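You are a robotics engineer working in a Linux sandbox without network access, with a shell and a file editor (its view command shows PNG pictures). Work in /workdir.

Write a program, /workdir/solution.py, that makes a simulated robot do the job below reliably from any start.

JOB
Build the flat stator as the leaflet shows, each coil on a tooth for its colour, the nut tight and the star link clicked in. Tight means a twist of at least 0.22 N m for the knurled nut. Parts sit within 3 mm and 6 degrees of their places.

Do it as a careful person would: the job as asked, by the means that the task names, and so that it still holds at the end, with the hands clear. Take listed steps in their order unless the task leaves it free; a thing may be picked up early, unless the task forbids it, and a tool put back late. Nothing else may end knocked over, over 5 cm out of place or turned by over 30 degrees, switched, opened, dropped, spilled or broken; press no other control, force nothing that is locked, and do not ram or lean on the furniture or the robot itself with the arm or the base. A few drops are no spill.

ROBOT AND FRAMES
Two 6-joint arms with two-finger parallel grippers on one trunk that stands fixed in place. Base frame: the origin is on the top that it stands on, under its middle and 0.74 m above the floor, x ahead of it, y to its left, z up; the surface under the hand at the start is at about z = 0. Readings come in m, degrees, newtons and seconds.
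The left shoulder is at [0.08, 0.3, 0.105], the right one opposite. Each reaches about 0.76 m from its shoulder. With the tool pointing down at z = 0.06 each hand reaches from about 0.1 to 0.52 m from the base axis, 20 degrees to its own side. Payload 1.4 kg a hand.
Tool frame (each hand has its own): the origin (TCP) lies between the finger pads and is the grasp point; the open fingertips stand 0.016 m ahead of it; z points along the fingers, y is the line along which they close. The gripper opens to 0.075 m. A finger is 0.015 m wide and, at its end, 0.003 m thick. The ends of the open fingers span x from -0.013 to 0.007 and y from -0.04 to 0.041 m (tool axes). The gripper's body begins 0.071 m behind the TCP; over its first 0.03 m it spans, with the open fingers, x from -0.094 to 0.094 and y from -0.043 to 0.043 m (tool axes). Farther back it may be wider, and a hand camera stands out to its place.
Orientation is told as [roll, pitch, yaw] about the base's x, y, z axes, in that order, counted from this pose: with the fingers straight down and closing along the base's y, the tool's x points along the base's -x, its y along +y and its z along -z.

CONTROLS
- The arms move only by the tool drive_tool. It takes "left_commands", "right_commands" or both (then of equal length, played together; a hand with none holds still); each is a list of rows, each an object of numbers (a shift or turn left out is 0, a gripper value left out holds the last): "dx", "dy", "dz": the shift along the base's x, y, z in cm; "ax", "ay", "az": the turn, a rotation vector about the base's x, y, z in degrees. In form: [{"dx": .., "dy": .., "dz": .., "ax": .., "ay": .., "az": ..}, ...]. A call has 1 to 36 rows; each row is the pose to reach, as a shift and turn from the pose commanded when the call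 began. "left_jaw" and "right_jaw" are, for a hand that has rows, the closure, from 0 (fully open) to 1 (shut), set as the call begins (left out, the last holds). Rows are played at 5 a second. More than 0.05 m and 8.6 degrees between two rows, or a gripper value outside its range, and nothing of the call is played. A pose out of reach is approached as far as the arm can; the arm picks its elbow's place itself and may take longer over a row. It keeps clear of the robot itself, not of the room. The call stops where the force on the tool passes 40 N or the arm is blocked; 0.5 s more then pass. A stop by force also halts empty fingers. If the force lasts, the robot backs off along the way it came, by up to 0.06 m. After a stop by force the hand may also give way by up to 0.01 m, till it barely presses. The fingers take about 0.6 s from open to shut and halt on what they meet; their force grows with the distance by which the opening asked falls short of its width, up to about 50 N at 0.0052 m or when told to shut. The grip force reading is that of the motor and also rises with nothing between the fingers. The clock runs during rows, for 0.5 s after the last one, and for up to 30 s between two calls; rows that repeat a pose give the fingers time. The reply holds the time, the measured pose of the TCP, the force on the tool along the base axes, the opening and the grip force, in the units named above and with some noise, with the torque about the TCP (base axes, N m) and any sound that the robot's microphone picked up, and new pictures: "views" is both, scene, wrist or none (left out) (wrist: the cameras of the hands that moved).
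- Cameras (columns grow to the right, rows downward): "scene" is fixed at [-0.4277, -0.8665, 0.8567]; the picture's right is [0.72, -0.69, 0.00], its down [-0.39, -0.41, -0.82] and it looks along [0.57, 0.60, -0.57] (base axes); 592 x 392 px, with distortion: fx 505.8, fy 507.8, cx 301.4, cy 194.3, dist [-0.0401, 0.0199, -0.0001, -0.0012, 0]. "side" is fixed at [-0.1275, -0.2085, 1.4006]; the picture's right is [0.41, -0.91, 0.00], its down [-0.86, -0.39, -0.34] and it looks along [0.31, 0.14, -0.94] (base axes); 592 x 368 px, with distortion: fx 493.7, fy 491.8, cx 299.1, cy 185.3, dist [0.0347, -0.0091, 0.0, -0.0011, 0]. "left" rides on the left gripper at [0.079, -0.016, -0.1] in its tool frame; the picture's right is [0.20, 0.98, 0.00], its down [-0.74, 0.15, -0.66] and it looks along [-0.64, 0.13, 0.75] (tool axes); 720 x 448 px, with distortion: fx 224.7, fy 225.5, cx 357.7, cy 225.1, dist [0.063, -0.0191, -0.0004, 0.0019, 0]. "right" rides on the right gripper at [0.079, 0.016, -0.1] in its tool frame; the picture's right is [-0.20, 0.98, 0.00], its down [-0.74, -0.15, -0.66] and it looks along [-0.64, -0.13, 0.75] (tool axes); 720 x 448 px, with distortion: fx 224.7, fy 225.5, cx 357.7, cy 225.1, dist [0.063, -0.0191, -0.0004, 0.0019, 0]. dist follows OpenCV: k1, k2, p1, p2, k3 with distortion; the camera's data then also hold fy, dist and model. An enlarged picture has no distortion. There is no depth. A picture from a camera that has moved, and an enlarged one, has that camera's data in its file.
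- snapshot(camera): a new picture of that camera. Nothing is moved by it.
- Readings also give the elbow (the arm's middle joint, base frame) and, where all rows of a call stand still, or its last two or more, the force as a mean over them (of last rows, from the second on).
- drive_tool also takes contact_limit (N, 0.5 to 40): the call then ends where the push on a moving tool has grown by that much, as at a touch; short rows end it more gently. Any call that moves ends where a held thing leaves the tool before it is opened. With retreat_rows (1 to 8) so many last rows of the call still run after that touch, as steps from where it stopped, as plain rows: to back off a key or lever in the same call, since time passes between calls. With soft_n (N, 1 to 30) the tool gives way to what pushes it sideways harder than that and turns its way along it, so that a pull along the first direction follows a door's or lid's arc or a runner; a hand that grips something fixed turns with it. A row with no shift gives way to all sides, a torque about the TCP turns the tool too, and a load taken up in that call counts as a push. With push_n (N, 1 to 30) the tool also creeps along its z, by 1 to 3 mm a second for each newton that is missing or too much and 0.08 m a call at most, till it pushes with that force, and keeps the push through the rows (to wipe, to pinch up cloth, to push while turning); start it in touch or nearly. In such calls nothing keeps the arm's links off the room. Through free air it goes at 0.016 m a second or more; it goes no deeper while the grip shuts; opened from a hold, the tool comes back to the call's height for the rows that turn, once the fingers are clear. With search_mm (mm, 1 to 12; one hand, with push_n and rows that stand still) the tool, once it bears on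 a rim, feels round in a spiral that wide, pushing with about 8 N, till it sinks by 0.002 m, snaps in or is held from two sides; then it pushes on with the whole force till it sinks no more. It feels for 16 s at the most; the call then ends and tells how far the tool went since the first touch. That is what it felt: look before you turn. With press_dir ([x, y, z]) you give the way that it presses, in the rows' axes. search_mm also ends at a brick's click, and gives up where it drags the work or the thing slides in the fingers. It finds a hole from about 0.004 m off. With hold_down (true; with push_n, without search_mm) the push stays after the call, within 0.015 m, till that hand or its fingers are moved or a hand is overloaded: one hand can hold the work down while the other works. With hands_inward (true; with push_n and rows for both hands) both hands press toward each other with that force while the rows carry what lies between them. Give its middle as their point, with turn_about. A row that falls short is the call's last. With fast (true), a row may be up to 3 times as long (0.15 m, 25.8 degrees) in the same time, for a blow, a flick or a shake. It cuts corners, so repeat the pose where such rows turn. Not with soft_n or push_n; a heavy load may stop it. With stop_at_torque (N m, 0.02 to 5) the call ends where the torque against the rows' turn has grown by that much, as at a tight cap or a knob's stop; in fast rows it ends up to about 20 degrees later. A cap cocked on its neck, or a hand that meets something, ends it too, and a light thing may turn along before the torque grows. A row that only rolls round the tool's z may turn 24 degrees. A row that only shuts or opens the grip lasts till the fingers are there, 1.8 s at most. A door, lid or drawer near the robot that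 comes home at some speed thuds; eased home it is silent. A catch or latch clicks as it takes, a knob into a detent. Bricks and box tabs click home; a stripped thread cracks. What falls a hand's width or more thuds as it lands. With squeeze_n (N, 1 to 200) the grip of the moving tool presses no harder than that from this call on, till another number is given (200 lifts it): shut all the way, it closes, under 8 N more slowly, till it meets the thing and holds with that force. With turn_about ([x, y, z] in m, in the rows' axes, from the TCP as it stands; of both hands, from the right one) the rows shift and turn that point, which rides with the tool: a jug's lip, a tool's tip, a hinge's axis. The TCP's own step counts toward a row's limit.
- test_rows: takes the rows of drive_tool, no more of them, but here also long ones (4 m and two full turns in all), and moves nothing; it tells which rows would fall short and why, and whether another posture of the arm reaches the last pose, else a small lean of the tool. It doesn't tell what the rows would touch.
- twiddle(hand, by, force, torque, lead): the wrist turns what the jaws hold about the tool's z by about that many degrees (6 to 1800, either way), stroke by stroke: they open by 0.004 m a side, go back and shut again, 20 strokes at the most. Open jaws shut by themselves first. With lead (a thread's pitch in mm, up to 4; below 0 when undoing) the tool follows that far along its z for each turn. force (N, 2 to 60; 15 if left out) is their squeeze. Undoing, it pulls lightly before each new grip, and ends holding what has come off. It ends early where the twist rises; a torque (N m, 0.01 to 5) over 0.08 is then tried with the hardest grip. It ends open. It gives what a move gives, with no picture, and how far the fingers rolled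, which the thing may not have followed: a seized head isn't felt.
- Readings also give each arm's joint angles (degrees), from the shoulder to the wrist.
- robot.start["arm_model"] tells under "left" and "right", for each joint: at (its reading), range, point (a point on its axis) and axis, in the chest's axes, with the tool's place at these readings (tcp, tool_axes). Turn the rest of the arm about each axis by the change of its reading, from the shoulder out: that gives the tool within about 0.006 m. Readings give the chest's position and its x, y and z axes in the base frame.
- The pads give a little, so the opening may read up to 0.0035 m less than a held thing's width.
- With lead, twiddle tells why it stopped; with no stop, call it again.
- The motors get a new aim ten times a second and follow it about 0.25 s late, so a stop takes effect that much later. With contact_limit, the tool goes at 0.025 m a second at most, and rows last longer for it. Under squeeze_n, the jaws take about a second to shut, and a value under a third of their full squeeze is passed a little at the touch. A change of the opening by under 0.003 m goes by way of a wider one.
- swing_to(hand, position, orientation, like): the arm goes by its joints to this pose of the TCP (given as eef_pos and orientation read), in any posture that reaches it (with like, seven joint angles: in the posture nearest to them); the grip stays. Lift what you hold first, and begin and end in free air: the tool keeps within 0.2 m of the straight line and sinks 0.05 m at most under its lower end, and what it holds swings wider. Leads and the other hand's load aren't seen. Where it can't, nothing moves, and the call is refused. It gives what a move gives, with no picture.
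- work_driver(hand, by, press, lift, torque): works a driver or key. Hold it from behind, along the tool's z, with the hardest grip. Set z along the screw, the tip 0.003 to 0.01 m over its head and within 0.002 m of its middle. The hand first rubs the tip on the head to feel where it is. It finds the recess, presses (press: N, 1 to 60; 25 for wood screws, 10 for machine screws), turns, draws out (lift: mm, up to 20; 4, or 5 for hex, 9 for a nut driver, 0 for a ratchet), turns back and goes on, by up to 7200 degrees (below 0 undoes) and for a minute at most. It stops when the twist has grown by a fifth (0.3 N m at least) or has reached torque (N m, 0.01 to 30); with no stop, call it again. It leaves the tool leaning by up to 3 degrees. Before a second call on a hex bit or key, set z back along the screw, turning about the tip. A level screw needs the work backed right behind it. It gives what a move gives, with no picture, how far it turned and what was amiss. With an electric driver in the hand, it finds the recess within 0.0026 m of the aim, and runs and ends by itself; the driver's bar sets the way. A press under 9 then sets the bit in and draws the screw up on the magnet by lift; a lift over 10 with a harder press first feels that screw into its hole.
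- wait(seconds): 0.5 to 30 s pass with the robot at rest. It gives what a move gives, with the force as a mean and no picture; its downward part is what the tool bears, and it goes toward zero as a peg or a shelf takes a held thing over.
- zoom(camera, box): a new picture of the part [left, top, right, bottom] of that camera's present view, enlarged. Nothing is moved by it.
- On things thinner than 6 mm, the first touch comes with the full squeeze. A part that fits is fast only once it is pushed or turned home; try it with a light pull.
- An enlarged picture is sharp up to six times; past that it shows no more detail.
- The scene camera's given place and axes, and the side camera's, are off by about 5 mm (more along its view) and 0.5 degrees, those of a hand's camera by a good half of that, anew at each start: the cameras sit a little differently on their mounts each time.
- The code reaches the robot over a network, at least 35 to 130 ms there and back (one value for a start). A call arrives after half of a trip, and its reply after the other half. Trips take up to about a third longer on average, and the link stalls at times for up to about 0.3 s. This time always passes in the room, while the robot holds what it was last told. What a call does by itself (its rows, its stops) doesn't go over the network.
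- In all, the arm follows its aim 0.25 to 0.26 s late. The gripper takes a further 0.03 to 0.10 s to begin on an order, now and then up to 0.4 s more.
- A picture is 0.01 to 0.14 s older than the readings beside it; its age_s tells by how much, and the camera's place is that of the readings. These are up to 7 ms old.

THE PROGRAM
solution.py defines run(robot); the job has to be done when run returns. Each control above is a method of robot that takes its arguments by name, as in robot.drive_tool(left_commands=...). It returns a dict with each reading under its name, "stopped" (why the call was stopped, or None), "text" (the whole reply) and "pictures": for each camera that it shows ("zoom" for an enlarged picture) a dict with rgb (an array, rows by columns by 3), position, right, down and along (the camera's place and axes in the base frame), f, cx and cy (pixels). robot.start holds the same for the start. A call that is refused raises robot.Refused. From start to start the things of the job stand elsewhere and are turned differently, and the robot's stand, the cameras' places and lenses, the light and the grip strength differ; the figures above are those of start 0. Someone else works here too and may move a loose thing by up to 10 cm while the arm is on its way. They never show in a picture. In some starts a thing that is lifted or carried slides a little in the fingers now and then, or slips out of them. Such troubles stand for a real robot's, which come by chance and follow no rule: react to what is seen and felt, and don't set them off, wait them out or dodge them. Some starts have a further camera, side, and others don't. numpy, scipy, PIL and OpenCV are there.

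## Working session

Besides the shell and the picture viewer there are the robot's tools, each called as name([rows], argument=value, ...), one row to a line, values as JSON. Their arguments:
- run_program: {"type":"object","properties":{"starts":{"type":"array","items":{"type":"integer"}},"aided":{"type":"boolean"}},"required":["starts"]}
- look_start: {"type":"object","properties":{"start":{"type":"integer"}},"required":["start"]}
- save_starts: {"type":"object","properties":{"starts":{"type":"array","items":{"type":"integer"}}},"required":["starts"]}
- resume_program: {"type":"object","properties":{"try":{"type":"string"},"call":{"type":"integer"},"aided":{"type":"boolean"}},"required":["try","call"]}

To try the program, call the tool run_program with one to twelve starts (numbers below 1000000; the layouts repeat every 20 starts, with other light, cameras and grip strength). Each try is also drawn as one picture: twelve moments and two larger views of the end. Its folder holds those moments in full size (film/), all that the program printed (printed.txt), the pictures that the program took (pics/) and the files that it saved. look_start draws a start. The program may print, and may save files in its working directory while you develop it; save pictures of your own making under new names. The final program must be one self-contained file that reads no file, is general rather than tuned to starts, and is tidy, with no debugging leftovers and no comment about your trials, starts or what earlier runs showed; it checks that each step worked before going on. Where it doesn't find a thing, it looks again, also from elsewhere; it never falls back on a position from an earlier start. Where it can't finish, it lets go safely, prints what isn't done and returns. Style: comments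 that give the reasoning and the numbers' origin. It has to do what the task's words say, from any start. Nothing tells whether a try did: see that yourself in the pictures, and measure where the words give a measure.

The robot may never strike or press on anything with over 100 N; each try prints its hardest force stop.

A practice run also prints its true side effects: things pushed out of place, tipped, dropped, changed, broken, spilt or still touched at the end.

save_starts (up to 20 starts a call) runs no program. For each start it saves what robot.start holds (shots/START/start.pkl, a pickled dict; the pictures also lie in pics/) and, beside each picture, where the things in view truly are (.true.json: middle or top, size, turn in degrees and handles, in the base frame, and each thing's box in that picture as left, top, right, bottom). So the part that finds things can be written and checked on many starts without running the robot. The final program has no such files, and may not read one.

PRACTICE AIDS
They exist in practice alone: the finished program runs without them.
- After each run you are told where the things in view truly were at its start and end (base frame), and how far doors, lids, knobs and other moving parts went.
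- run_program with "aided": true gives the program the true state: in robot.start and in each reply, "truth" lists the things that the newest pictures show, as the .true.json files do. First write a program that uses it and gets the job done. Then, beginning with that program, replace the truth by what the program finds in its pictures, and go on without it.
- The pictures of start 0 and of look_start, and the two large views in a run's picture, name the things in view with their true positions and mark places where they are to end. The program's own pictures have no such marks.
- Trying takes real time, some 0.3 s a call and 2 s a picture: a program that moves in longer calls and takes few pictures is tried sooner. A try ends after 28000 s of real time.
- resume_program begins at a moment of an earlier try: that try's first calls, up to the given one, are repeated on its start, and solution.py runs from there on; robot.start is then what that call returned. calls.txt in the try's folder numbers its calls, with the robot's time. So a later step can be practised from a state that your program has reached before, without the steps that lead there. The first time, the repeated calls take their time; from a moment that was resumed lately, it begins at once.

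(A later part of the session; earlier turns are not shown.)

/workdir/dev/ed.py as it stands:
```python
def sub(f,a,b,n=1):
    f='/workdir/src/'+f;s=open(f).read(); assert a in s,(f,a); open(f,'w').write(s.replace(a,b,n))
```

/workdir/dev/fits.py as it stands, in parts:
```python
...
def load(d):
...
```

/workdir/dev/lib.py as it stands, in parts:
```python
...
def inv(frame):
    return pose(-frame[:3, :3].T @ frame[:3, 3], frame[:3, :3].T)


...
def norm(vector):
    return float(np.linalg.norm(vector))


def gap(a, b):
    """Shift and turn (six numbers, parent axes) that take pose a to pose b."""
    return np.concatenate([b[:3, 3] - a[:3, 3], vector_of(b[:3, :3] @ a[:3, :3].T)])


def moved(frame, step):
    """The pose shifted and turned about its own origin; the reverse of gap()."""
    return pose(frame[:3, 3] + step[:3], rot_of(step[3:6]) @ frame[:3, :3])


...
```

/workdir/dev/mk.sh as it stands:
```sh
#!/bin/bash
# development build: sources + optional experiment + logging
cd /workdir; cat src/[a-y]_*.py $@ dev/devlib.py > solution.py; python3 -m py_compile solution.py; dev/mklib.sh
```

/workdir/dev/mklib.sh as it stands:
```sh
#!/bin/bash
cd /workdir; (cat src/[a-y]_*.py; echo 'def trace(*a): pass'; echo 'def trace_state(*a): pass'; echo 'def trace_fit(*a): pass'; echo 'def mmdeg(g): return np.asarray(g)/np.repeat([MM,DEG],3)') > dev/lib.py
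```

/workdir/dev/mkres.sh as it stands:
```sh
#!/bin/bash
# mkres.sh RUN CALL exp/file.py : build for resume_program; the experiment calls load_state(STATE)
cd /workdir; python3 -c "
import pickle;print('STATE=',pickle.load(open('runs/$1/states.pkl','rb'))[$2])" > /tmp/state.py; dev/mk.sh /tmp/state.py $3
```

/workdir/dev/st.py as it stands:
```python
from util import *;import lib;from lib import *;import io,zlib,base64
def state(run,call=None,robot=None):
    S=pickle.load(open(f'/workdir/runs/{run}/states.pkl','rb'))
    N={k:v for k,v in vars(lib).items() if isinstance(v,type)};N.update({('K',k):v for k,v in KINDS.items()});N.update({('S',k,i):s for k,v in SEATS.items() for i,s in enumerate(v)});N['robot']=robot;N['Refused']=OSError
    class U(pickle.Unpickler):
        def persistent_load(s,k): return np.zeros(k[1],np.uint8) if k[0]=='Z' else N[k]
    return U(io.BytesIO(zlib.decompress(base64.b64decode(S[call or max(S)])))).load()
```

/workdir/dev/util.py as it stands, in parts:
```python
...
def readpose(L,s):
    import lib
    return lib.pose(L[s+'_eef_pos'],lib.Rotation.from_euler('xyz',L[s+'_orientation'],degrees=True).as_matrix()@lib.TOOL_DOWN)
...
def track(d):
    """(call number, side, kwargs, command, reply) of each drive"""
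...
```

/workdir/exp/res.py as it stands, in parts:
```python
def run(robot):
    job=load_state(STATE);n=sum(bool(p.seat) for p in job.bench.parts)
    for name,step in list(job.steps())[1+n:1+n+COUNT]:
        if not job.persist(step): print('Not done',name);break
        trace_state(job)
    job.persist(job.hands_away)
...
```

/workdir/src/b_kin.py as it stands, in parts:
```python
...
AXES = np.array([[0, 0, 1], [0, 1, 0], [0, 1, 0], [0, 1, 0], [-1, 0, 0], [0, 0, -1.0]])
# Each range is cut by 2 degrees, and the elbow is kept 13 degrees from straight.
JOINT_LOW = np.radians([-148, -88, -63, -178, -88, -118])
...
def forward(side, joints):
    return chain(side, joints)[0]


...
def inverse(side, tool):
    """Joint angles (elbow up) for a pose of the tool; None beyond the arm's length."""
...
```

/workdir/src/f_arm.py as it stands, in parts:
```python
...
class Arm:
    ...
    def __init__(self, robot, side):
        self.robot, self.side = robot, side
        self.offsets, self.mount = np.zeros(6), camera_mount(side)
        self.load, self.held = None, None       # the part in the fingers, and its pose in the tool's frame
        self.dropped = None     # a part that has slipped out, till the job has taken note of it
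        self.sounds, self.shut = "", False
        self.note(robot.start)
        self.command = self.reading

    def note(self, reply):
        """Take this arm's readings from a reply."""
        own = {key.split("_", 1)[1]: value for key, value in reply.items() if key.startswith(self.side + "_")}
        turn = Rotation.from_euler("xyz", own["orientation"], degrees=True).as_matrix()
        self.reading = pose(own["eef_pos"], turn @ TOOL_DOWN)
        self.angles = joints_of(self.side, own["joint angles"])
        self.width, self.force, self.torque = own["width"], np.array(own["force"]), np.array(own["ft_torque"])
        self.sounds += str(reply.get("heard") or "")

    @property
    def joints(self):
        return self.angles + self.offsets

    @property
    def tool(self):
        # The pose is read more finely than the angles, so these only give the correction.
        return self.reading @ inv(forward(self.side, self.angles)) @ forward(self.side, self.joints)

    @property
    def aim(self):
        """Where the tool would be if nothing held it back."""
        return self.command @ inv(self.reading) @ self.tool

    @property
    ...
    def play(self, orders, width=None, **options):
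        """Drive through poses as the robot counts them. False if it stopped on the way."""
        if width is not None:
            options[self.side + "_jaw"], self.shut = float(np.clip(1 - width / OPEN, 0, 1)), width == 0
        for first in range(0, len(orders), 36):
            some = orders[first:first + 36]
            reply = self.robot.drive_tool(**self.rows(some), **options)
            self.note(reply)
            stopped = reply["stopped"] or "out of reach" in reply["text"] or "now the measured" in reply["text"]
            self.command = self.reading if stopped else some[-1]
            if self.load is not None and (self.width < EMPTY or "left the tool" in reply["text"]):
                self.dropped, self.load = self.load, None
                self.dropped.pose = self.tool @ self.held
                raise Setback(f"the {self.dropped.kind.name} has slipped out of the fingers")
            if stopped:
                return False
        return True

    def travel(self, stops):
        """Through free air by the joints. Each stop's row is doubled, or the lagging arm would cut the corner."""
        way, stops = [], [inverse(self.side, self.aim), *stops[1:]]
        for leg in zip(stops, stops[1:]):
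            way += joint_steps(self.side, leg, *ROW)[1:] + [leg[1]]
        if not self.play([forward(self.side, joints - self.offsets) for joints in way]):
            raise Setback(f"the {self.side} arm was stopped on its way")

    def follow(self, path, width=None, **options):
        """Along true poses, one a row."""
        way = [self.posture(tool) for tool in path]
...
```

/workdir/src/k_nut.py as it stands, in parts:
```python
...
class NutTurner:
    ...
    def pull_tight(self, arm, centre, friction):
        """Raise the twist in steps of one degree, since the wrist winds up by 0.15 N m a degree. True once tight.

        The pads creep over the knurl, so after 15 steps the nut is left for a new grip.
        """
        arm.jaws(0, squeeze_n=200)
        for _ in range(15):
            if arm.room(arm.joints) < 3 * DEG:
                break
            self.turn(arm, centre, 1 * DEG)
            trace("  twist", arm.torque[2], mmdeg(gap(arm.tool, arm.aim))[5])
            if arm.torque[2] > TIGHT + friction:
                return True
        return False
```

```bash
cd /workdir/dev && python3 - <<'E'
from ed import sub
F='f_arm.py'
sub(F,'''        return self.command @ inv(self.reading) @ self.tool
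''','''        return forward(self.side, self.aimed_joints)
''')
sub(F,'''    @property
    def aim(self):''','''    @property
    def aimed_joints(self):
        angles = inverse(self.side, self.command)
        return self.joints if angles is None else angles + self.offsets

    @property
    def aim(self):''')
sub(F,'[inverse(self.side, self.aim), *stops[1:]]','[self.aimed_joints, *stops[1:]]')
sub(F,'''        self.command = self.reading

''','''        # Rows count from the pose last commanded, which the robot doesn't tell, so it is kept track of here.
        # After a row that fell short it is only known as the mean of so many rests in free air.
        self.command, self.rests = self.reading, math.inf

''')
sub(F,'''            stopped = reply["stopped"] or "out of reach" in reply["text"] or "now the measured" in reply["text"]
            self.command = self.reading if stopped else some[-1]
''','''            short = "out of reach" in reply["text"]
            stopped = short or reply["stopped"] or "now the measured" in reply["text"]
            self.command = self.reading if stopped else some[-1]
            self.rests = 0 if short else self.rests
''')
sub(F,'''arm was stopped on its way")
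''','''arm was stopped on its way")
        self.rests += 1
        self.command = moved(self.command, gap(self.command, self.reading) / self.rests)
''')
sub('b_kin.py','# Each range is cut by 2 degrees, and the elbow is kept 13 degrees from straight.','# The elbow\'s range is cut, to keep it 13 degrees from straight.')
sub('k_nut.py','The pads creep over the knurl, so after 15 steps the nut is left for a new grip.','The pads may creep over the knurl, so after 15 steps the nut is left for a new grip.')
E
grep STATE ../runs/032_start211/trace.txt | tail -3; sed 's/^COUNT=1/COUNT=2/; s/job=load_state(STATE);/job=load_state(STATE);[setattr(a,"rests",getattr(a,"rests",math.inf)) for a in job.bench.arms];/' ../exp/res.py > ../exp/res3.py; grep -l "now the measured" -a ../runs/032_*/log.pkl | head -1; python3 -c "
import pickle
C=pickle.load(open('/workdir/runs/032_start211/log.pkl','rb'));print(C[517][2]['stopped'],[l for l in C[517][2]['text'].splitlines() if 'measured' in l])"
```

```text
362 STATE
408 STATE
530 STATE
../runs/032_start200/log.pkl
stopped in row 3 (right hand): the torque grew by the amount asked; the commanded pose is now the measured one ['stopped in row 3 (right hand): the torque grew by the amount asked; the commanded pose is now the measured one']
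```

```bash
cd /workdir/dev && ./mkres.sh 032_start211 408 exp/res3.py
```

```text
(no output)
```

resume_program(try="032_start211", call=408)

```text
start 211: the program ran to its end; ended at 692 s after 141 calls; force stops 0; side effects: none; picture: runs/033_start211/film.png
truly, at the start (base frame, m): coil middle [0.491, -0.086, 0.01], turned -15.0 degrees; coil middle [0.448, -0.296, 0.01], turned 122.0 degrees; coil middle [0.136, 0.073, 0.01], turned 173.0 degrees; coil middle [0.46, -0.366, 0.01], turned 157.0 degrees; coil middle [0.366, 0.046, 0.01], turned 36.0 degrees; coil middle [0.201, -0.096, 0.01], turned -158.0 degrees; coil middle [0.294, 0.084, 0.01], turned 36.0 degrees; coil middle [0.061, 0.133, 0.01], turned 13.0 degrees; coil middle [0.229, -0.458, 0.01], turned 50.0 degrees; clamp disc middle [0.415, 0.256, 0.008], turned 121.0 degrees; knurled nut middle [0.315, -0.321, 0.007], turned 145.0 degrees; star link middle [0.204, -0.196, 0.012], turned 48.0 degrees; stator core middle [0.355, -0.1, 0.031], turned -90.0 degrees; work gloves middle [0.624, 0.348, 0.013], turned -82.0 degrees; leaflet middle [0.634, -0.095, 0.133], turned -90.0 degrees
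truly, at the end (base frame, m): coil middle [0.393, -0.057, 0.024], turned 60.0 degrees; coil middle [0.33, -0.132, 0.024], turned -140.0 degrees; coil middle [0.33, -0.068, 0.024], turned 140.0 degrees; coil middle [0.393, -0.143, 0.024], turned -60.0 degrees; coil middle [0.36, -0.051, 0.024], turned 100.0 degrees; coil middle [0.415, -0.083, 0.024], turned 20.0 degrees; coil middle [0.318, -0.1, 0.024], turned -180.0 degrees; coil middle [0.415, -0.118, 0.024], turned -20.0 degrees; coil middle [0.359, -0.149, 0.024], turned -100.0 degrees; clamp disc middle [0.367, -0.1, 0.041], turned 118.0 degrees; knurled nut middle [0.368, -0.1, 0.056], turned -162.0 degrees; star link middle [0.277, -0.1, 0.033], turned -90.0 degrees; work gloves middle [0.624, 0.348, 0.013], turned -82.0 degrees; stator core middle [0.354, -0.1, 0.031], turned -90.0 degrees
calls 142 wall 253 cpu 3
```

```bash
cd /workdir/dev && ./mk.sh; grep -E "stroke.*False|twist|down|push" ../runs/033_start211/trace.txt | tr -s ' ' | tr '\n' ';'; cat > t10.py <<'E'
from st import *
np.set_printoptions(precision=1)
print(max(norm(gap(c,readpose(r,s))[:3]) for i,s,kw,c,r in track('033_start211') if not r['stopped'] and len(kw[s+'_commands'])==1))
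E
python3 t10.py; python3 why.py 032 0 | grep -v "^[5-7][0-9][0-9] .*link" | cut -c1-170 | head -70
```

```text
8 down [-0.2 -0.7 0.9 -0.1 0.1 -0.3] [-0.2 0.3 1.6];85 stroke 0.49 False 15.48 0.05 -0.03 32.50;87 twist 0.04 -1.00;88 twist 0.23 -1.60;89 twist 0.23 -1.80;90 twist 0.34 -2.00;91 twist 0.26 -2.60;92 twist 0.29 -2.60;93 twist 0.28 -2.50;94 twist 0.32 -2.10;95 twist 0.27 -2.80;96 twist 0.43 -2.80;97 twist 0.44 -2.60;98 twist 0.39 -3.19;99 twist 0.45 -2.79;100 twist 0.42 -3.60;101 twist 0.46 -3.70;108 stroke 0.23 False 0.68 0.05 -0.13 32.60;110 twist 0.05 -1.00;111 twist 0.23 -1.90;112 twist 0.47 -2.80;113 twist 0.46 -3.20;114 twist 0.46 -3.70;115 twist 0.50 -3.39;126 down [ 0.1 0.4 1.3 0.1 -0.1 0.6] [0.3 0.8 1.4];137 push [-0.1 0.9 -1. 0. -0.2 0.6] [ 3.2 1.7 14.7] snap;0.0033445596549985437
== 032_start200 488 calls
128  SLID [-0.  -1.3  2.3  0.6  0.2  0.1]
362  SLID [ 1.2  0.2  4.3 -0.6  1.3  0.2]
483   <right [0.2745, -0.0548, 0.05] w0.0253   heard: snap
== 032_start201 553 calls
133  SLID [-2.   1.5  0.6 -2.5 -7.1 -1. ]
163 SETBACK the yellow coil is not where it was
320  SLID [-0.4 -0.  32.1 -0.1 -0.  -0.1]
321   <right [0.198, -0.058, 0.066] w0.0 stopped in row 1 (right hand): the held thing left the tool; the commanded pose is now the measured one  stopped in row 1 (right 
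321 SETBACK the blue coil has slipped out of the fingers
401   <right [0.1567, -0.0738, 0.0552] w0.0004 stopped in row 14 (right hand): the held thing left the tool; the commanded pose is now the measured one  stopped in row 14
401 SETBACK the knurled nut has slipped out of the fingers
548   <left [0.2772, 0.058, 0.0502] w0.0252   heard: snap
== 032_start202 493 calls
247   <right [0.3271, -0.1986, 0.0606] w0.0 stopped in row 5 (right hand): the held thing left the tool; the commanded pose is now the measured one  stopped in row 5 (rig
247 SETBACK the blue coil has slipped out of the fingers
487   <right [0.1733, -0.046, 0.0497] w0.0253   heard: snap
== 032_start203 528 calls
108 NOTE barred [ 90.2 146.3] left 1.12
119  SLID [ 1.8  0.2  2.4 -1.2  0.1 -0.3]
136 NOTE barred [ 90.2 146.3] right 2.00
138 NOTE barred [ 90.2 146.3] left 6.00
139 NOTE barred [ 90.2 146.3] left 7.00
350  SLID [ 0.2  2.  -2.2 -8.   0.4 -4.3]
523   <right [0.2726, -0.0926, 0.0495] w0.0251   heard: snap
== 032_start204 546 calls
146  SLID [-0.2 -0.6  2.8  0.7 -1.8  0.1]
148  SLID [ 1.6  0.5 -2.2 -0.1  1.8 -0.5]
282  SLID [-0.6  0.2  2.5 -0.5  0.7 -0.3]
541   <right [0.2751, -0.094, 0.048] w0.0253   heard: snap
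== 032_start205 620 calls
72 SETBACK the red coil is not where it was
90  SLID [ 0.9 -0.   3.1  0.1  3.   0.1]
275   <right [0.309, -0.087, 0.0961] w0.0 stopped in row 8 (right hand): the held thing left the tool; the commanded pose is now the measured one  stopped in row 8 (right
275 SETBACK the blue coil has slipped out of the fingers
293  SLID [-2.8 -0.2  0.8  0.2  0.2  0. ]
321  SLID [-2.9  0.5 -0.8  0.7 -0.5  0.7]
571  SLID [-2.9 -0.4  0.4  0.2  1.1  0.1]
615   <right [0.2665, 0.0527, 0.05] w0.0251   heard: snap
== 032_start206 556 calls
83  SLID [ 0.8 -0.1  4.5  0.2  1.4  0.1]
110  SLID [ 0.3 -0.2  3.7  0.8  0.6  0.1]
125 NOTE barred [130.8 208.5] left 12.27
127 NOTE barred [130.8 208.5] right 12.61
128 NOTE barred [130.8 208.5] left 13.48
129 NOTE barred [130.8 208.5] right 14.75
130 NOTE barred [130.8 208.5] left 15.72
257   <right [0.4007, -0.2286, 0.0597] w0.0012 stopped in row 5 (right hand): the held thing left the tool; the commanded pose is now the measured one  stopped in row 5 (
257 SETBACK the blue coil has slipped out of the fingers
291 NOTE barred [150.6 358.5] left 7.15
360  SLID [ 1.3 -0.2  4.5  0.2  2.4 -0.2]
551   <right [0.2181, 0.0572, 0.0515] w0.0191   heard: snap
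== 032_start207 510 calls
80   <left [0.3014, 0.2618, 0.0597] w0.0002 stopped in row 5 (left hand): the held thing left the tool; the commanded pose is now the measured one  stopped in row 5 (left
80 SETBACK the red coil has slipped out of the fingers
96  SLID [ 0.6  0.2  3.7 -0.7  1.9 -0.1]
116  SLID [ 0.5 -0.6  2.7 -0.7 -0.3  0.1]
279  SLID [-2.2  0.8  1.  -0.4  1.1 -0.1]
355 SETBACK the clamp disc is not where it was
369  SLID [ 0.1  0.   3.8 -0.2  1.1 -0.2]
505   <right [0.275, 0.0077, 0.0529] w0.0195   heard: snap
== 032_start208 565 calls
97 SETBACK the red coil is not where it was
230  SLID [ 0.8  0.3  2.5  0.3 -0.4  0.1]
560   <right [0.2245, -0.1444, 0.049] w0.025   heard: snap
== 032_start209 579 calls
142  SLID [-3.   0.1 -0.1  0.9 -2.2 -0.1]
183  SLID [-1.  -0.1 -2.9  0.6 -0.2 -0. ]
338   <right [0.1317, -0.2147, 0.0338] w0.0462   right hand out of reach, approached as far as the arm can: row 5 (row 5: the arm would meet the robot's body; short by 0.
338 SETBACK the fingers can't get down to the blue coil
```

run_program(starts=[212,213,214,215,216,217,218,219,222,226,230,231])

```text
start 212: the program ran to its end; ended at 710 s after 603 calls; force stops 0; side effects: none; picture: runs/034_start212/film.png
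truly, at the start (base frame, m): coil middle [0.161, 0.221, 0.01], turned 162.0 degrees; coil middle [0.087, -0.107, 0.01], turned 99.0 degrees; coil middle [0.157, 0.048, 0.01], turned 27.0 degrees; coil middle [0.398, -0.202, 0.01], turned -34.0 degrees; coil middle [0.376, 0.134, 0.01], turned 116.0 degrees; coil middle [0.319, -0.159, 0.01], turned 70.0 degrees; coil middle [0.246, 0.373, 0.01], turned 109.0 degrees; coil middle [0.413, 0.222, 0.01], turned 94.0 degrees; coil middle [0.483, -0.237, 0.01], turned -10.0 degrees; clamp disc middle [0.346, 0.362, 0.008], turned 173.0 degrees; knurled nut middle [0.314, -0.316, 0.007], turned 146.0 degrees; star link middle [0.3, -0.425, 0.012], turned -88.0 degrees; work gloves middle [0.624, 0.448, 0.013], turned -82.0 degrees; stator core middle [0.355, 0.0, 0.031], turned -90.0 degrees; leaflet middle [0.632, 0.0, 0.133], turned -90.0 degrees
truly, at the end (base frame, m): coil middle [0.318, 0.0, 0.024], turned -180.0 degrees; coil middle [0.329, -0.032, 0.024], turned -140.0 degrees; coil middle [0.414, 0.017, 0.024], turned 20.0 degrees; coil middle [0.393, -0.043, 0.024], turned -60.0 degrees; coil middle [0.415, -0.018, 0.024], turned -20.0 degrees; coil middle [0.33, 0.032, 0.024], turned 140.0 degrees; coil middle [0.392, 0.043, 0.024], turned 60.0 degrees; coil middle [0.36, 0.05, 0.024], turned 100.0 degrees; coil middle [0.359, -0.049, 0.024], turned -100.0 degrees; clamp disc middle [0.368, 0.0, 0.041], turned -128.0 degrees; knurled nut middle [0.368, 0.0, 0.056], turned -160.0 degrees; star link middle [0.277, 0.0, 0.033], turned -90.0 degrees; work gloves middle [0.624, 0.448, 0.013], turned -82.0 degrees
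Setback: the blue coil is not where it was.
The stator is built.
calls 604 wall 764 cpu 41

start 213: the program ran to its end; ended at 733 s after 577 calls; force stops 0; side effects: none; picture: runs/034_start213/film.png
truly, at the start (base frame, m): coil middle [0.172, -0.051, 0.01], turned 65.0 degrees; coil middle [0.191, -0.224, 0.01], turned -80.0 degrees; coil middle [0.18, 0.045, 0.01], turned -15.0 degrees; coil middle [0.518, -0.418, 0.01], turned 99.0 degrees; coil middle [0.397, 0.328, 0.01], turned 82.0 degrees; coil middle [0.291, -0.398, 0.01], turned 120.0 degrees; coil middle [0.203, 0.151, 0.01], turned 163.0 degrees; coil middle [0.398, 0.245, 0.01], turned 73.0 degrees; coil middle [0.432, -0.44, 0.01], turned -138.0 degrees; clamp disc middle [0.258, 0.275, 0.008], turned -153.0 degrees; knurled nut middle [0.32, -0.483, 0.007], turned 110.0 degrees; star link middle [0.32, -0.241, 0.012], turned -54.0 degrees; stator core middle [0.355, -0.1, 0.031], turned -90.0 degrees; work gloves middle [0.624, 0.348, 0.013], turned -82.0 degrees; leaflet middle [0.591, -0.089, 0.133], turned -96.0 degrees
truly, at the end (base frame, m): coil middle [0.319, -0.1, 0.024], turned 180.0 degrees; coil middle [0.33, -0.132, 0.024], turned -140.0 degrees; coil middle [0.359, -0.149, 0.024], turned -100.0 degrees; coil middle [0.393, -0.057, 0.024], turned 60.0 degrees; coil middle [0.415, -0.117, 0.024], turned -20.0 degrees; coil middle [0.33, -0.068, 0.024], turned 140.0 degrees; coil middle [0.394, -0.143, 0.024], turned -60.0 degrees; coil middle [0.36, -0.05, 0.024], turned 100.0 degrees; coil middle [0.415, -0.083, 0.024], turned 20.0 degrees; clamp disc middle [0.369, -0.1, 0.041], turned -13.0 degrees; knurled nut middle [0.368, -0.1, 0.056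], turned -121.0 degrees; star link middle [0.277, -0.1, 0.033], turned -90.0 degrees; work gloves middle [0.624, 0.348, 0.013], turned -82.0 degrees; stator core middle [0.355, -0.1, 0.031], turned -90.0 degrees
Setback: the red coil has slipped out of the fingers.
The stator is built.
calls 578 wall 770 cpu 40

start 214: the program ran to its end; ended at 731 s after 596 calls; force stops 0; side effects: none; picture: runs/034_start214/film.png
truly, at the start (base frame, m): coil middle [0.212, 0.028, 0.01], turned -137.0 degrees; coil middle [0.16, -0.103, 0.01], turned -148.0 degrees; coil middle [0.311, 0.078, 0.01], turned 106.0 degrees; coil middle [0.261, -0.277, 0.01], turned 81.0 degrees; coil middle [0.5, -0.002, 0.01], turned -11.0 degrees; coil middle [0.209, -0.437, 0.01], turned -68.0 degrees; coil middle [0.411, 0.217, 0.01], turned -61.0 degrees; coil middle [0.138, -0.036, 0.01], turned 80.0 degrees; coil middle [0.477, -0.334, 0.01], turned -31.0 degrees; clamp disc middle [0.444, 0.114, 0.008], turned 51.0 degrees; knurled nut middle [0.169, -0.301, 0.007], turned -10.0 degrees; star link middle [0.254, -0.337, 0.012], turned -76.0 degrees; stator core middle [0.355, -0.1, 0.031], turned -90.0 degrees; work gloves middle [0.624, 0.348, 0.013], turned -82.0 degrees; leaflet middle [0.632, -0.1, 0.133], turned -90.0 degrees
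truly, at the end (base frame, m): coil middle [0.393, -0.057, 0.024], turned 60.0 degrees; coil middle [0.33, -0.132, 0.024], turned -140.0 degrees; coil middle [0.33, -0.068, 0.024], turned 140.0 degrees; coil middle [0.318, -0.099, 0.024], turned -180.0 degrees; coil middle [0.359, -0.051, 0.024], turned 100.0 degrees; coil middle [0.415, -0.083, 0.024], turned 20.0 degrees; coil middle [0.393, -0.144, 0.024], turned -59.0 degrees; coil middle [0.415, -0.117, 0.024], turned -20.0 degrees; coil middle [0.36, -0.149, 0.024], turned -100.0 degrees; clamp disc middle [0.368, -0.1, 0.041], turned -10.0 degrees; knurled nut middle [0.368, -0.1, 0.056], turned -48.0 degrees; star link middle [0.277, -0.1, 0.033], turned -90.0 degrees; work gloves middle [0.624, 0.348, 0.013], turned -82.0 degrees; stator core middle [0.355, -0.1, 0.031], turned -90.0 degrees
Setback: the red coil is not where it was.
Setback: the yellow coil has slipped out of the fingers.
The stator is built.
calls 597 wall 778 cpu 49

start 215: the program ran to its end; ended at 733 s after 546 calls; force stops 0; side effects: none; picture: runs/034_start215/film.png
truly, at the start (base frame, m): coil middle [0.322, 0.112, 0.01], turned -28.0 degrees; coil middle [0.516, -0.454, 0.01], turned -63.0 degrees; coil middle [0.209, 0.179, 0.01], turned -61.0 degrees; coil middle [0.303, -0.421, 0.01], turned 162.0 degrees; coil middle [0.35, 0.274, 0.01], turned -149.0 degrees; coil middle [0.202, -0.25, 0.01], turned 108.0 degrees; coil middle [0.431, 0.069, 0.01], turned -49.0 degrees; coil middle [0.164, 0.004, 0.01], turned 93.0 degrees; coil middle [0.531, -0.384, 0.01], turned -39.0 degrees; clamp disc middle [0.452, 0.323, 0.008], turned 48.0 degrees; knurled nut middle [0.448, -0.256, 0.007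], turned 6.0 degrees; star link middle [0.307, -0.263, 0.012], turned 43.0 degrees; stator core middle [0.355, -0.1, 0.031], turned -90.0 degrees; work gloves middle [0.624, 0.348, 0.013], turned -82.0 degrees; leaflet middle [0.6, -0.082, 0.133], turned -86.0 degrees
truly, at the end (base frame, m): coil middle [0.393, -0.057, 0.024], turned 60.0 degrees; coil middle [0.415, -0.117, 0.024], turned -20.0 degrees; coil middle [0.33, -0.067, 0.024], turned 140.0 degrees; coil middle [0.318, -0.1, 0.024], turned 180.0 degrees; coil middle [0.36, -0.05, 0.024], turned 100.0 degrees; coil middle [0.415, -0.083, 0.024], turned 20.0 degrees; coil middle [0.393, -0.143, 0.024], turned -60.0 degrees; coil middle [0.331, -0.132, 0.024], turned -140.0 degrees; coil middle [0.36, -0.149, 0.024], turned -100.0 degrees; clamp disc middle [0.369, -0.1, 0.041], turned 167.0 degrees; knurled nut middle [0.368, -0.1, 0.056], turned 19.0 degrees; star link middle [0.277, -0.1, 0.033], turned -90.0 degrees; work gloves middle [0.624, 0.348, 0.013], turned -82.0 degrees; stator core middle [0.355, -0.1, 0.031], turned -90.0 degrees
Setback: the yellow coil is not where it was.
The stator is built.
calls 547 wall 754 cpu 42

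start 216: the program ran to its end; ended at 650 s after 518 calls; force stops 0; side effects: none; picture: runs/034_start216/film.png
truly, at the start (base frame, m): coil middle [0.218, -0.165, 0.01], turned -175.0 degrees; coil middle [0.164, -0.239, 0.01], turned 82.0 degrees; coil middle [0.311, 0.085, 0.01], turned -118.0 degrees; coil middle [0.375, -0.244, 0.01], turned 105.0 degrees; coil middle [0.244, 0.184, 0.01], turned 85.0 degrees; coil middle [0.156, -0.056, 0.01], turned -105.0 degrees; coil middle [0.34, 0.147, 0.01], turned 86.0 degrees; coil middle [0.209, 0.088, 0.01], turned 93.0 degrees; coil middle [0.33, -0.315, 0.01], turned -110.0 degrees; clamp disc middle [0.247, 0.292, 0.008], turned -80.0 degrees; knurled nut middle [0.508, -0.336, 0.007], turned -12.0 degrees; star link middle [0.456, -0.355, 0.012], turned -55.0 degrees; stator core middle [0.355, -0.1, 0.031], turned -90.0 degrees; work gloves middle [0.624, 0.348, 0.013], turned -82.0 degrees; leaflet middle [0.586, -0.065, 0.133], turned -91.0 degrees
truly, at the end (base frame, m): coil middle [0.393, -0.057, 0.024], turned 60.0 degrees; coil middle [0.415, -0.117, 0.024], turned -20.0 degrees; coil middle [0.33, -0.068, 0.024], turned 140.0 degrees; coil middle [0.318, -0.1, 0.024], turned 180.0 degrees; coil middle [0.359, -0.051, 0.024], turned 100.0 degrees; coil middle [0.415, -0.083, 0.024], turned 20.0 degrees; coil middle [0.393, -0.143, 0.024], turned -60.0 degrees; coil middle [0.329, -0.133, 0.024], turned -140.0 degrees; coil middle [0.359, -0.15, 0.024], turned -100.0 degrees; clamp disc middle [0.368, -0.101, 0.041], turned -81.0 degrees; knurled nut middle [0.368, -0.1, 0.056], turned 164.0 degrees; star link middle [0.277, -0.1, 0.033], turned -90.0 degrees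; work gloves middle [0.624, 0.348, 0.013], turned -82.0 degrees; stator core middle [0.354, -0.1, 0.031], turned -90.0 degrees
The stator is built.
calls 519 wall 689 cpu 35

start 217: the program ran to its end; ended at 676 s after 525 calls; force stops 0; side effects: none; picture: runs/034_start217/film.png
truly, at the start (base frame, m): coil middle [0.311, 0.288, 0.01], turned 118.0 degrees; coil middle [0.169, -0.043, 0.01], turned 126.0 degrees; coil middle [0.237, 0.321, 0.01], turned -121.0 degrees; coil middle [0.17, -0.212, 0.01], turned 165.0 degrees; coil middle [0.45, 0.218, 0.01], turned 135.0 degrees; coil middle [0.291, -0.152, 0.01], turned 170.0 degrees; coil middle [0.207, 0.222, 0.01], turned 14.0 degrees; coil middle [0.345, 0.17, 0.01], turned 146.0 degrees; coil middle [0.404, -0.259, 0.01], turned -66.0 degrees; clamp disc middle [0.439, 0.324, 0.008], turned -76.0 degrees; knurled nut middle [0.493, 0.073, 0.007], turned -163.0 degrees; star link middle [0.465, -0.168, 0.012], turned -179.0 degrees; work gloves middle [0.624, 0.448, 0.013], turned -82.0 degrees; stator core middle [0.355, 0.0, 0.031], turned -90.0 degrees; leaflet middle [0.632, 0.0, 0.133], turned -90.0 degrees
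truly, at the end (base frame, m): coil middle [0.394, -0.044, 0.024], turned -60.0 degrees; coil middle [0.362, 0.048, 0.024], turned 99.0 degrees; coil middle [0.331, 0.031, 0.024], turned 139.0 degrees; coil middle [0.32, 0.0, 0.024], turned 180.0 degrees; coil middle [0.416, -0.019, 0.024], turned -21.0 degrees; coil middle [0.417, 0.015, 0.024], turned 19.0 degrees; coil middle [0.395, 0.042, 0.024], turned 59.0 degrees; coil middle [0.331, -0.033, 0.024], turned -141.0 degrees; coil middle [0.36, -0.05, 0.024], turned -101.0 degrees; clamp disc middle [0.37, -0.001, 0.041], turned -20.0 degrees; knurled nut middle [0.37, -0.001, 0.056], turned -6.0 degrees; star link middle [0.279, 0.0, 0.033], turned -91.0 degrees; work gloves middle [0.624, 0.448, 0.013], turned -82.0 degrees
Setback: the clamp disc has slipped out of the fingers.
The stator is built.
calls 526 wall 722 cpu 40

start 218: the program ran to its end; ended at 654 s after 509 calls; force stops 0; side effects: none; picture: runs/034_start218/film.png
truly, at the start (base frame, m): coil middle [0.143, 0.254, 0.01], turned -109.0 degrees; coil middle [0.345, -0.455, 0.01], turned -33.0 degrees; coil middle [0.438, 0.093, 0.01], turned 55.0 degrees; coil middle [0.291, -0.279, 0.01], turned -60.0 degrees; coil middle [0.338, 0.182, 0.01], turned 72.0 degrees; coil middle [0.179, -0.142, 0.01], turned 48.0 degrees; coil middle [0.442, 0.236, 0.01], turned 176.0 degrees; coil middle [0.221, 0.111, 0.01], turned 0.0 degrees; coil middle [0.486, -0.396, 0.01], turned 141.0 degrees; clamp disc middle [0.31, 0.093, 0.008], turned -2.0 degrees; knurled nut middle [0.392, -0.302, 0.007], turned -146.0 degrees; star link middle [0.12, -0.149, 0.012], turned -12.0 degrees; stator core middle [0.355, -0.1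, 0.031], turned -90.0 degrees; work gloves middle [0.624, 0.348, 0.013], turned -82.0 degrees; leaflet middle [0.612, -0.061, 0.133], turned -86.0 degrees
truly, at the end (base frame, m): coil middle [0.393, -0.057, 0.024], turned 60.0 degrees; coil middle [0.33, -0.132, 0.024], turned -140.0 degrees; coil middle [0.33, -0.067, 0.024], turned 140.0 degrees; coil middle [0.393, -0.144, 0.024], turned -60.0 degrees; coil middle [0.36, -0.051, 0.024], turned 100.0 degrees; coil middle [0.359, -0.15, 0.024], turned -100.0 degrees; coil middle [0.318, -0.1, 0.024], turned -180.0 degrees; coil middle [0.415, -0.118, 0.024], turned -20.0 degrees; coil middle [0.414, -0.083, 0.024], turned 20.0 degrees; clamp disc middle [0.368, -0.1, 0.041], turned 138.0 degrees; knurled nut middle [0.368, -0.1, 0.056], turned -65.0 degrees; star link middle [0.277, -0.1, 0.033], turned -90.0 degrees; work gloves middle [0.624, 0.348, 0.013], turned -82.0 degrees; stator core middle [0.354, -0.1, 0.031], turned -90.0 degrees
Setback: the blue coil is not where it was.
The stator is built.
calls 510 wall 725 cpu 38

start 219: the program ran to its end; ended at 661 s after 498 calls; force stops 0; side effects: none; picture: runs/034_start219/film.png
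truly, at the start (base frame, m): coil middle [0.18, -0.062, 0.01], turned 54.0 degrees; coil middle [0.62, -0.364, 0.01], turned 83.0 degrees; coil middle [0.322, 0.294, 0.01], turned -168.0 degrees; coil middle [0.464, -0.258, 0.01], turned -11.0 degrees; coil middle [0.353, 0.218, 0.01], turned 82.0 degrees; coil middle [0.366, -0.462, 0.01], turned -95.0 degrees; coil middle [0.137, 0.133, 0.01], turned -52.0 degrees; coil middle [0.344, 0.097, 0.01], turned 53.0 degrees; coil middle [0.404, -0.329, 0.01], turned -37.0 degrees; clamp disc middle [0.459, 0.234, 0.008], turned 85.0 degrees; knurled nut middle [0.184, -0.239, 0.007], turned -138.0 degrees; star link middle [0.452, -0.397, 0.012], turned -50.0 degrees; stator core middle [0.355, -0.1, 0.031], turned -90.0 degrees; work gloves middle [0.624, 0.348, 0.013], turned -82.0 degrees; leaflet middle [0.621, -0.073, 0.133], turned -89.0 degrees
truly, at the end (base frame, m): coil middle [0.318, -0.1, 0.024], turned 180.0 degrees; coil middle [0.415, -0.117, 0.024], turned -20.0 degrees; coil middle [0.331, -0.068, 0.024], turned 140.0 degrees; coil middle [0.393, -0.143, 0.024], turned -60.0 degrees; coil middle [0.33, -0.132, 0.024], turned -140.0 degrees; coil middle [0.416, -0.083, 0.024], turned 20.0 degrees; coil middle [0.393, -0.057, 0.024], turned 60.0 degrees; coil middle [0.36, -0.05, 0.024], turned 100.0 degrees; coil middle [0.359, -0.149, 0.024], turned -100.0 degrees; clamp disc middle [0.369, -0.1, 0.041], turned 84.0 degrees; knurled nut middle [0.368, -0.1, 0.056], turned -168.0 degrees; star link middle [0.277, -0.1, 0.033], turned -90.0 degrees; work gloves middle [0.624, 0.348, 0.013], turned -82.0 degrees; stator core middle [0.355, -0.1, 0.031], turned -90.0 degrees
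The stator is built.
calls 499 wall 675 cpu 36

start 222: the program ran to its end; ended at 648 s after 524 calls; force stops 0; side effects: none; picture: runs/034_start222/film.png
truly, at the start (base frame, m): coil middle [0.074, 0.127, 0.01], turned -52.0 degrees; coil middle [0.134, -0.233, 0.01], turned 83.0 degrees; coil middle [0.208, 0.294, 0.01], turned 168.0 degrees; coil middle [0.21, -0.342, 0.01], turned -20.0 degrees; coil middle [0.11, -0.027, 0.01], turned -72.0 degrees; coil middle [0.33, -0.2, 0.01], turned 79.0 degrees; coil middle [0.354, 0.094, 0.01], turned 179.0 degrees; coil middle [0.396, -0.053, 0.01], turned 171.0 degrees; coil middle [0.219, -0.209, 0.01], turned -27.0 degrees; clamp disc middle [0.352, 0.356, 0.008], turned -28.0 degrees; knurled nut middle [0.316, -0.339, 0.007], turned 0.0 degrees; star link middle [0.372, -0.263, 0.012], turned 176.0 degrees; work gloves middle [0.524, 0.398, 0.013], turned -82.0 degrees; leaflet middle [0.536, -0.034, 0.133], turned -90.0 degrees; stator core middle [0.255, -0.05, 0.031], turned -90.0 degrees
truly, at the end (base frame, m): coil middle [0.293, -0.007, 0.024], turned 60.0 degrees; coil middle [0.314, -0.067, 0.024], turned -20.0 degrees; coil middle [0.315, -0.034, 0.024], turned 20.0 degrees; coil middle [0.292, -0.093, 0.024], turned -60.0 degrees; coil middle [0.26, -0.001, 0.024], turned 100.0 degrees; coil middle [0.23, -0.018, 0.024], turned 140.0 degrees; coil middle [0.218, -0.049, 0.024], turned 180.0 degrees; coil middle [0.229, -0.082, 0.024], turned -141.0 degrees; coil middle [0.258, -0.099, 0.024], turned -100.0 degrees; clamp disc middle [0.268, -0.05, 0.041], turned 9.0 degrees; knurled nut middle [0.268, -0.05, 0.056], turned -177.0 degrees; star link middle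 [0.177, -0.05, 0.033], turned -90.0 degrees; work gloves middle [0.524, 0.398, 0.013], turned -82.0 degrees
Setback: the knurled nut has slipped.
Setback: the knurled nut has slipped out of the fingers.
The stator is built.
calls 525 wall 724 cpu 39

start 226: the program ran to its end; ended at 718 s after 541 calls; force stops 0; side effects: none; picture: runs/034_start226/film.png
truly, at the start (base frame, m): coil middle [0.431, 0.186, 0.01], turned 35.0 degrees; coil middle [0.124, 0.06, 0.01], turned 59.0 degrees; coil middle [0.141, 0.357, 0.01], turned -176.0 degrees; coil middle [0.313, -0.375, 0.01], turned -168.0 degrees; coil middle [0.395, 0.252, 0.01], turned -82.0 degrees; coil middle [0.196, -0.246, 0.01], turned 96.0 degrees; coil middle [0.124, 0.208, 0.01], turned 3.0 degrees; coil middle [0.291, 0.261, 0.01], turned -14.0 degrees; coil middle [0.404, -0.233, 0.01], turned 52.0 degrees; clamp disc middle [0.316, 0.399, 0.008], turned -85.0 degrees; knurled nut middle [0.363, -0.134, 0.007], turned -73.0 degrees; star link middle [0.359, -0.298, 0.012], turned 123.0 degrees; stator core middle [0.305, 0.05, 0.031], turned -90.0 degrees; leaflet middle [0.58, 0.067, 0.133], turned -90.0 degrees; work gloves middle [0.574, 0.498, 0.013], turned -82.0 degrees
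truly, at the end (base frame, m): coil middle [0.343, 0.007, 0.024], turned -60.0 degrees; coil middle [0.309, 0.099, 0.024], turned 100.0 degrees; coil middle [0.31, 0.001, 0.024], turned -100.0 degrees; coil middle [0.268, 0.05, 0.024], turned -180.0 degrees; coil middle [0.279, 0.018, 0.024], turned -140.0 degrees; coil middle [0.365, 0.067, 0.024], turned 20.0 degrees; coil middle [0.343, 0.094, 0.024], turned 60.0 degrees; coil middle [0.365, 0.034, 0.024], turned -20.0 degrees; coil middle [0.28, 0.082, 0.024], turned 140.0 degrees; clamp disc middle [0.317, 0.05, 0.041], turned -65.0 degrees; knurled nut middle [0.318, 0.05, 0.056], turned 88.0 degrees; star link middle [0.227, 0.05, 0.033], turned -90.0 degrees; work gloves middle [0.574, 0.498, 0.013], turned -82.0 degrees; stator core middle [0.304, 0.05, 0.031], turned -90.0 degrees
The stator is built.
calls 542 wall 730 cpu 39

start 230: the program ran to its end; ended at 608 s after 459 calls; force stops 0; side effects: none; picture: runs/034_start230/film.png
truly, at the start (base frame, m): coil middle [0.153, 0.225, 0.01], turned 64.0 degrees; coil middle [0.021, -0.125, 0.01], turned -123.0 degrees; coil middle [0.373, 0.207, 0.01], turned 141.0 degrees; coil middle [0.127, -0.179, 0.01], turned 118.0 degrees; coil middle [0.301, 0.418, 0.01], turned -50.0 degrees; coil middle [0.324, -0.237, 0.01], turned 96.0 degrees; coil middle [0.269, 0.328, 0.01], turned -62.0 degrees; coil middle [0.14, -0.021, 0.01], turned -4.0 degrees; coil middle [0.392, -0.11, 0.01], turned -110.0 degrees; clamp disc middle [0.383, 0.318, 0.008], turned -7.0 degrees; knurled nut middle [0.238, -0.113, 0.007], turned 94.0 degrees; star link middle [0.306, -0.146, 0.012], turned -23.0 degrees; leaflet middle [0.57,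 0.077, 0.133], turned -87.0 degrees; stator core middle [0.305, 0.05, 0.031], turned -90.0 degrees; work gloves middle [0.574, 0.498, 0.013], turned -82.0 degrees
truly, at the end (base frame, m): coil middle [0.343, 0.093, 0.024], turned 60.0 degrees; coil middle [0.365, 0.033, 0.024], turned -20.0 degrees; coil middle [0.365, 0.067, 0.024], turned 20.0 degrees; coil middle [0.343, 0.007, 0.024], turned -60.0 degrees; coil middle [0.28, 0.018, 0.024], turned -140.0 degrees; coil middle [0.28, 0.082, 0.024], turned 140.0 degrees; coil middle [0.268, 0.05, 0.024], turned -180.0 degrees; coil middle [0.309, 0.099, 0.024], turned 100.0 degrees; coil middle [0.309, 0.001, 0.024], turned -100.0 degrees; clamp disc middle [0.318, 0.049, 0.041], turned -9.0 degrees; knurled nut middle [0.318, 0.05, 0.056], turned 69.0 degrees; star link middle [0.227, 0.05, 0.033], turned -90.0 degrees; work gloves middle [0.574, 0.498, 0.013], turned -82.0 degrees; stator core middle [0.305, 0.05, 0.031], turned -90.0 degrees
The stator is built.
calls 460 wall 654 cpu 33

start 231: the program ran to its end; ended at 635 s after 500 calls; force stops 0; side effects: none; picture: runs/034_start231/film.png
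truly, at the start (base frame, m): coil middle [0.491, -0.086, 0.01], turned -15.0 degrees; coil middle [0.448, -0.296, 0.01], turned 122.0 degrees; coil middle [0.136, 0.073, 0.01], turned 173.0 degrees; coil middle [0.46, -0.366, 0.01], turned 157.0 degrees; coil middle [0.366, 0.046, 0.01], turned 36.0 degrees; coil middle [0.201, -0.096, 0.01], turned -158.0 degrees; coil middle [0.294, 0.084, 0.01], turned 36.0 degrees; coil middle [0.061, 0.133, 0.01], turned 13.0 degrees; coil middle [0.229, -0.458, 0.01], turned 50.0 degrees; clamp disc middle [0.415, 0.256, 0.008], turned 121.0 degrees; knurled nut middle [0.315, -0.321, 0.007], turned 145.0 degrees; star link middle [0.204, -0.196, 0.012], turned 48.0 degrees; stator core middle [0.355, -0.1, 0.031], turned -90.0 degrees; work gloves middle [0.624, 0.348, 0.013], turned -82.0 degrees; leaflet middle [0.634, -0.095, 0.133], turned -90.0 degrees
truly, at the end (base frame, m): coil middle [0.393, -0.057, 0.024], turned 60.0 degrees; coil middle [0.33, -0.132, 0.024], turned -140.0 degrees; coil middle [0.33, -0.067, 0.024], turned 140.0 degrees; coil middle [0.393, -0.143, 0.024], turned -60.0 degrees; coil middle [0.36, -0.051, 0.024], turned 100.0 degrees; coil middle [0.415, -0.083, 0.024], turned 20.0 degrees; coil middle [0.318, -0.1, 0.024], turned 180.0 degrees; coil middle [0.415, -0.117, 0.024], turned -20.0 degrees; coil middle [0.36, -0.149, 0.024], turned -100.0 degrees; clamp disc middle [0.368, -0.1, 0.041], turned 117.0 degrees; knurled nut middle [0.368, -0.1, 0.056], turned 139.0 degrees; star link middle [0.277, -0.1, 0.033], turned -90.0 degrees; work gloves middle [0.624, 0.348, 0.013], turned -82.0 degrees; stator core middle [0.354, -0.1, 0.031], turned -90.0 degrees
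The stator is built.
calls 501 wall 696 cpu 35
```

```bash
cd /workdir && cp solution.py exp/solution_034.py 2>/dev/null || cp solution.py dev/exp/solution_034.py; cd dev && cat final.py && python3 final.py && wc ../solution.py
```

```text
"""the final single file: the sources without their trace lines"""
import glob,re,ast
s=''.join(open(f).read() for f in sorted(glob.glob('/workdir/src/[a-y]_*.py')))
s=''.join(l for l in s.splitlines(True) if not re.search(r'\btrace(_fit|_state)?\(',l))
ast.parse(s);open('/workdir/solution.py','w').write(s)
for i,l in enumerate(s.splitlines(),1):
    if len(l)>120 or l!=l.rstrip(): print(i,len(l),l)
names=re.findall(r'[A-Za-z_]\w*',s)
T=ast.parse(s)
D={n.name for n in ast.walk(T) if isinstance(n,(ast.FunctionDef,ast.ClassDef))}|{n.id for n in ast.walk(T) if isinstance(n,ast.Name)}|{n.arg for n in ast.walk(T) if isinstance(n,(ast.keyword,ast.arg)) and n.arg}|{n.attr for n in ast.walk(T) if isinstance(n,ast.Attribute) and isinstance(n.ctx,ast.Store)}
print('once:',sorted(d for d in D if names.count(d)==1))
for f in ast.walk(T):
    if isinstance(f,ast.FunctionDef):
        st={n.id for n in ast.walk(f) if isinstance(n,ast.Name) and isinstance(n.ctx,ast.Store)}|{a.arg for a in f.args.args};ld={n.id for n in ast.walk(f) if isinstance(n,ast.Name) and isinstance(n.ctx,ast.Load)}
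        if st-ld-{'_'}: print('unused in',f.name,st-ld-{'_'})
print(len(s.splitlines()),'lines')
once: ['Exception', 'default', 'dict', 'endpoint', 'f_scale', 'filter', 'id', 'loss', 'str']
2084 lines
  2084  13289 105422 ../solution.py
```

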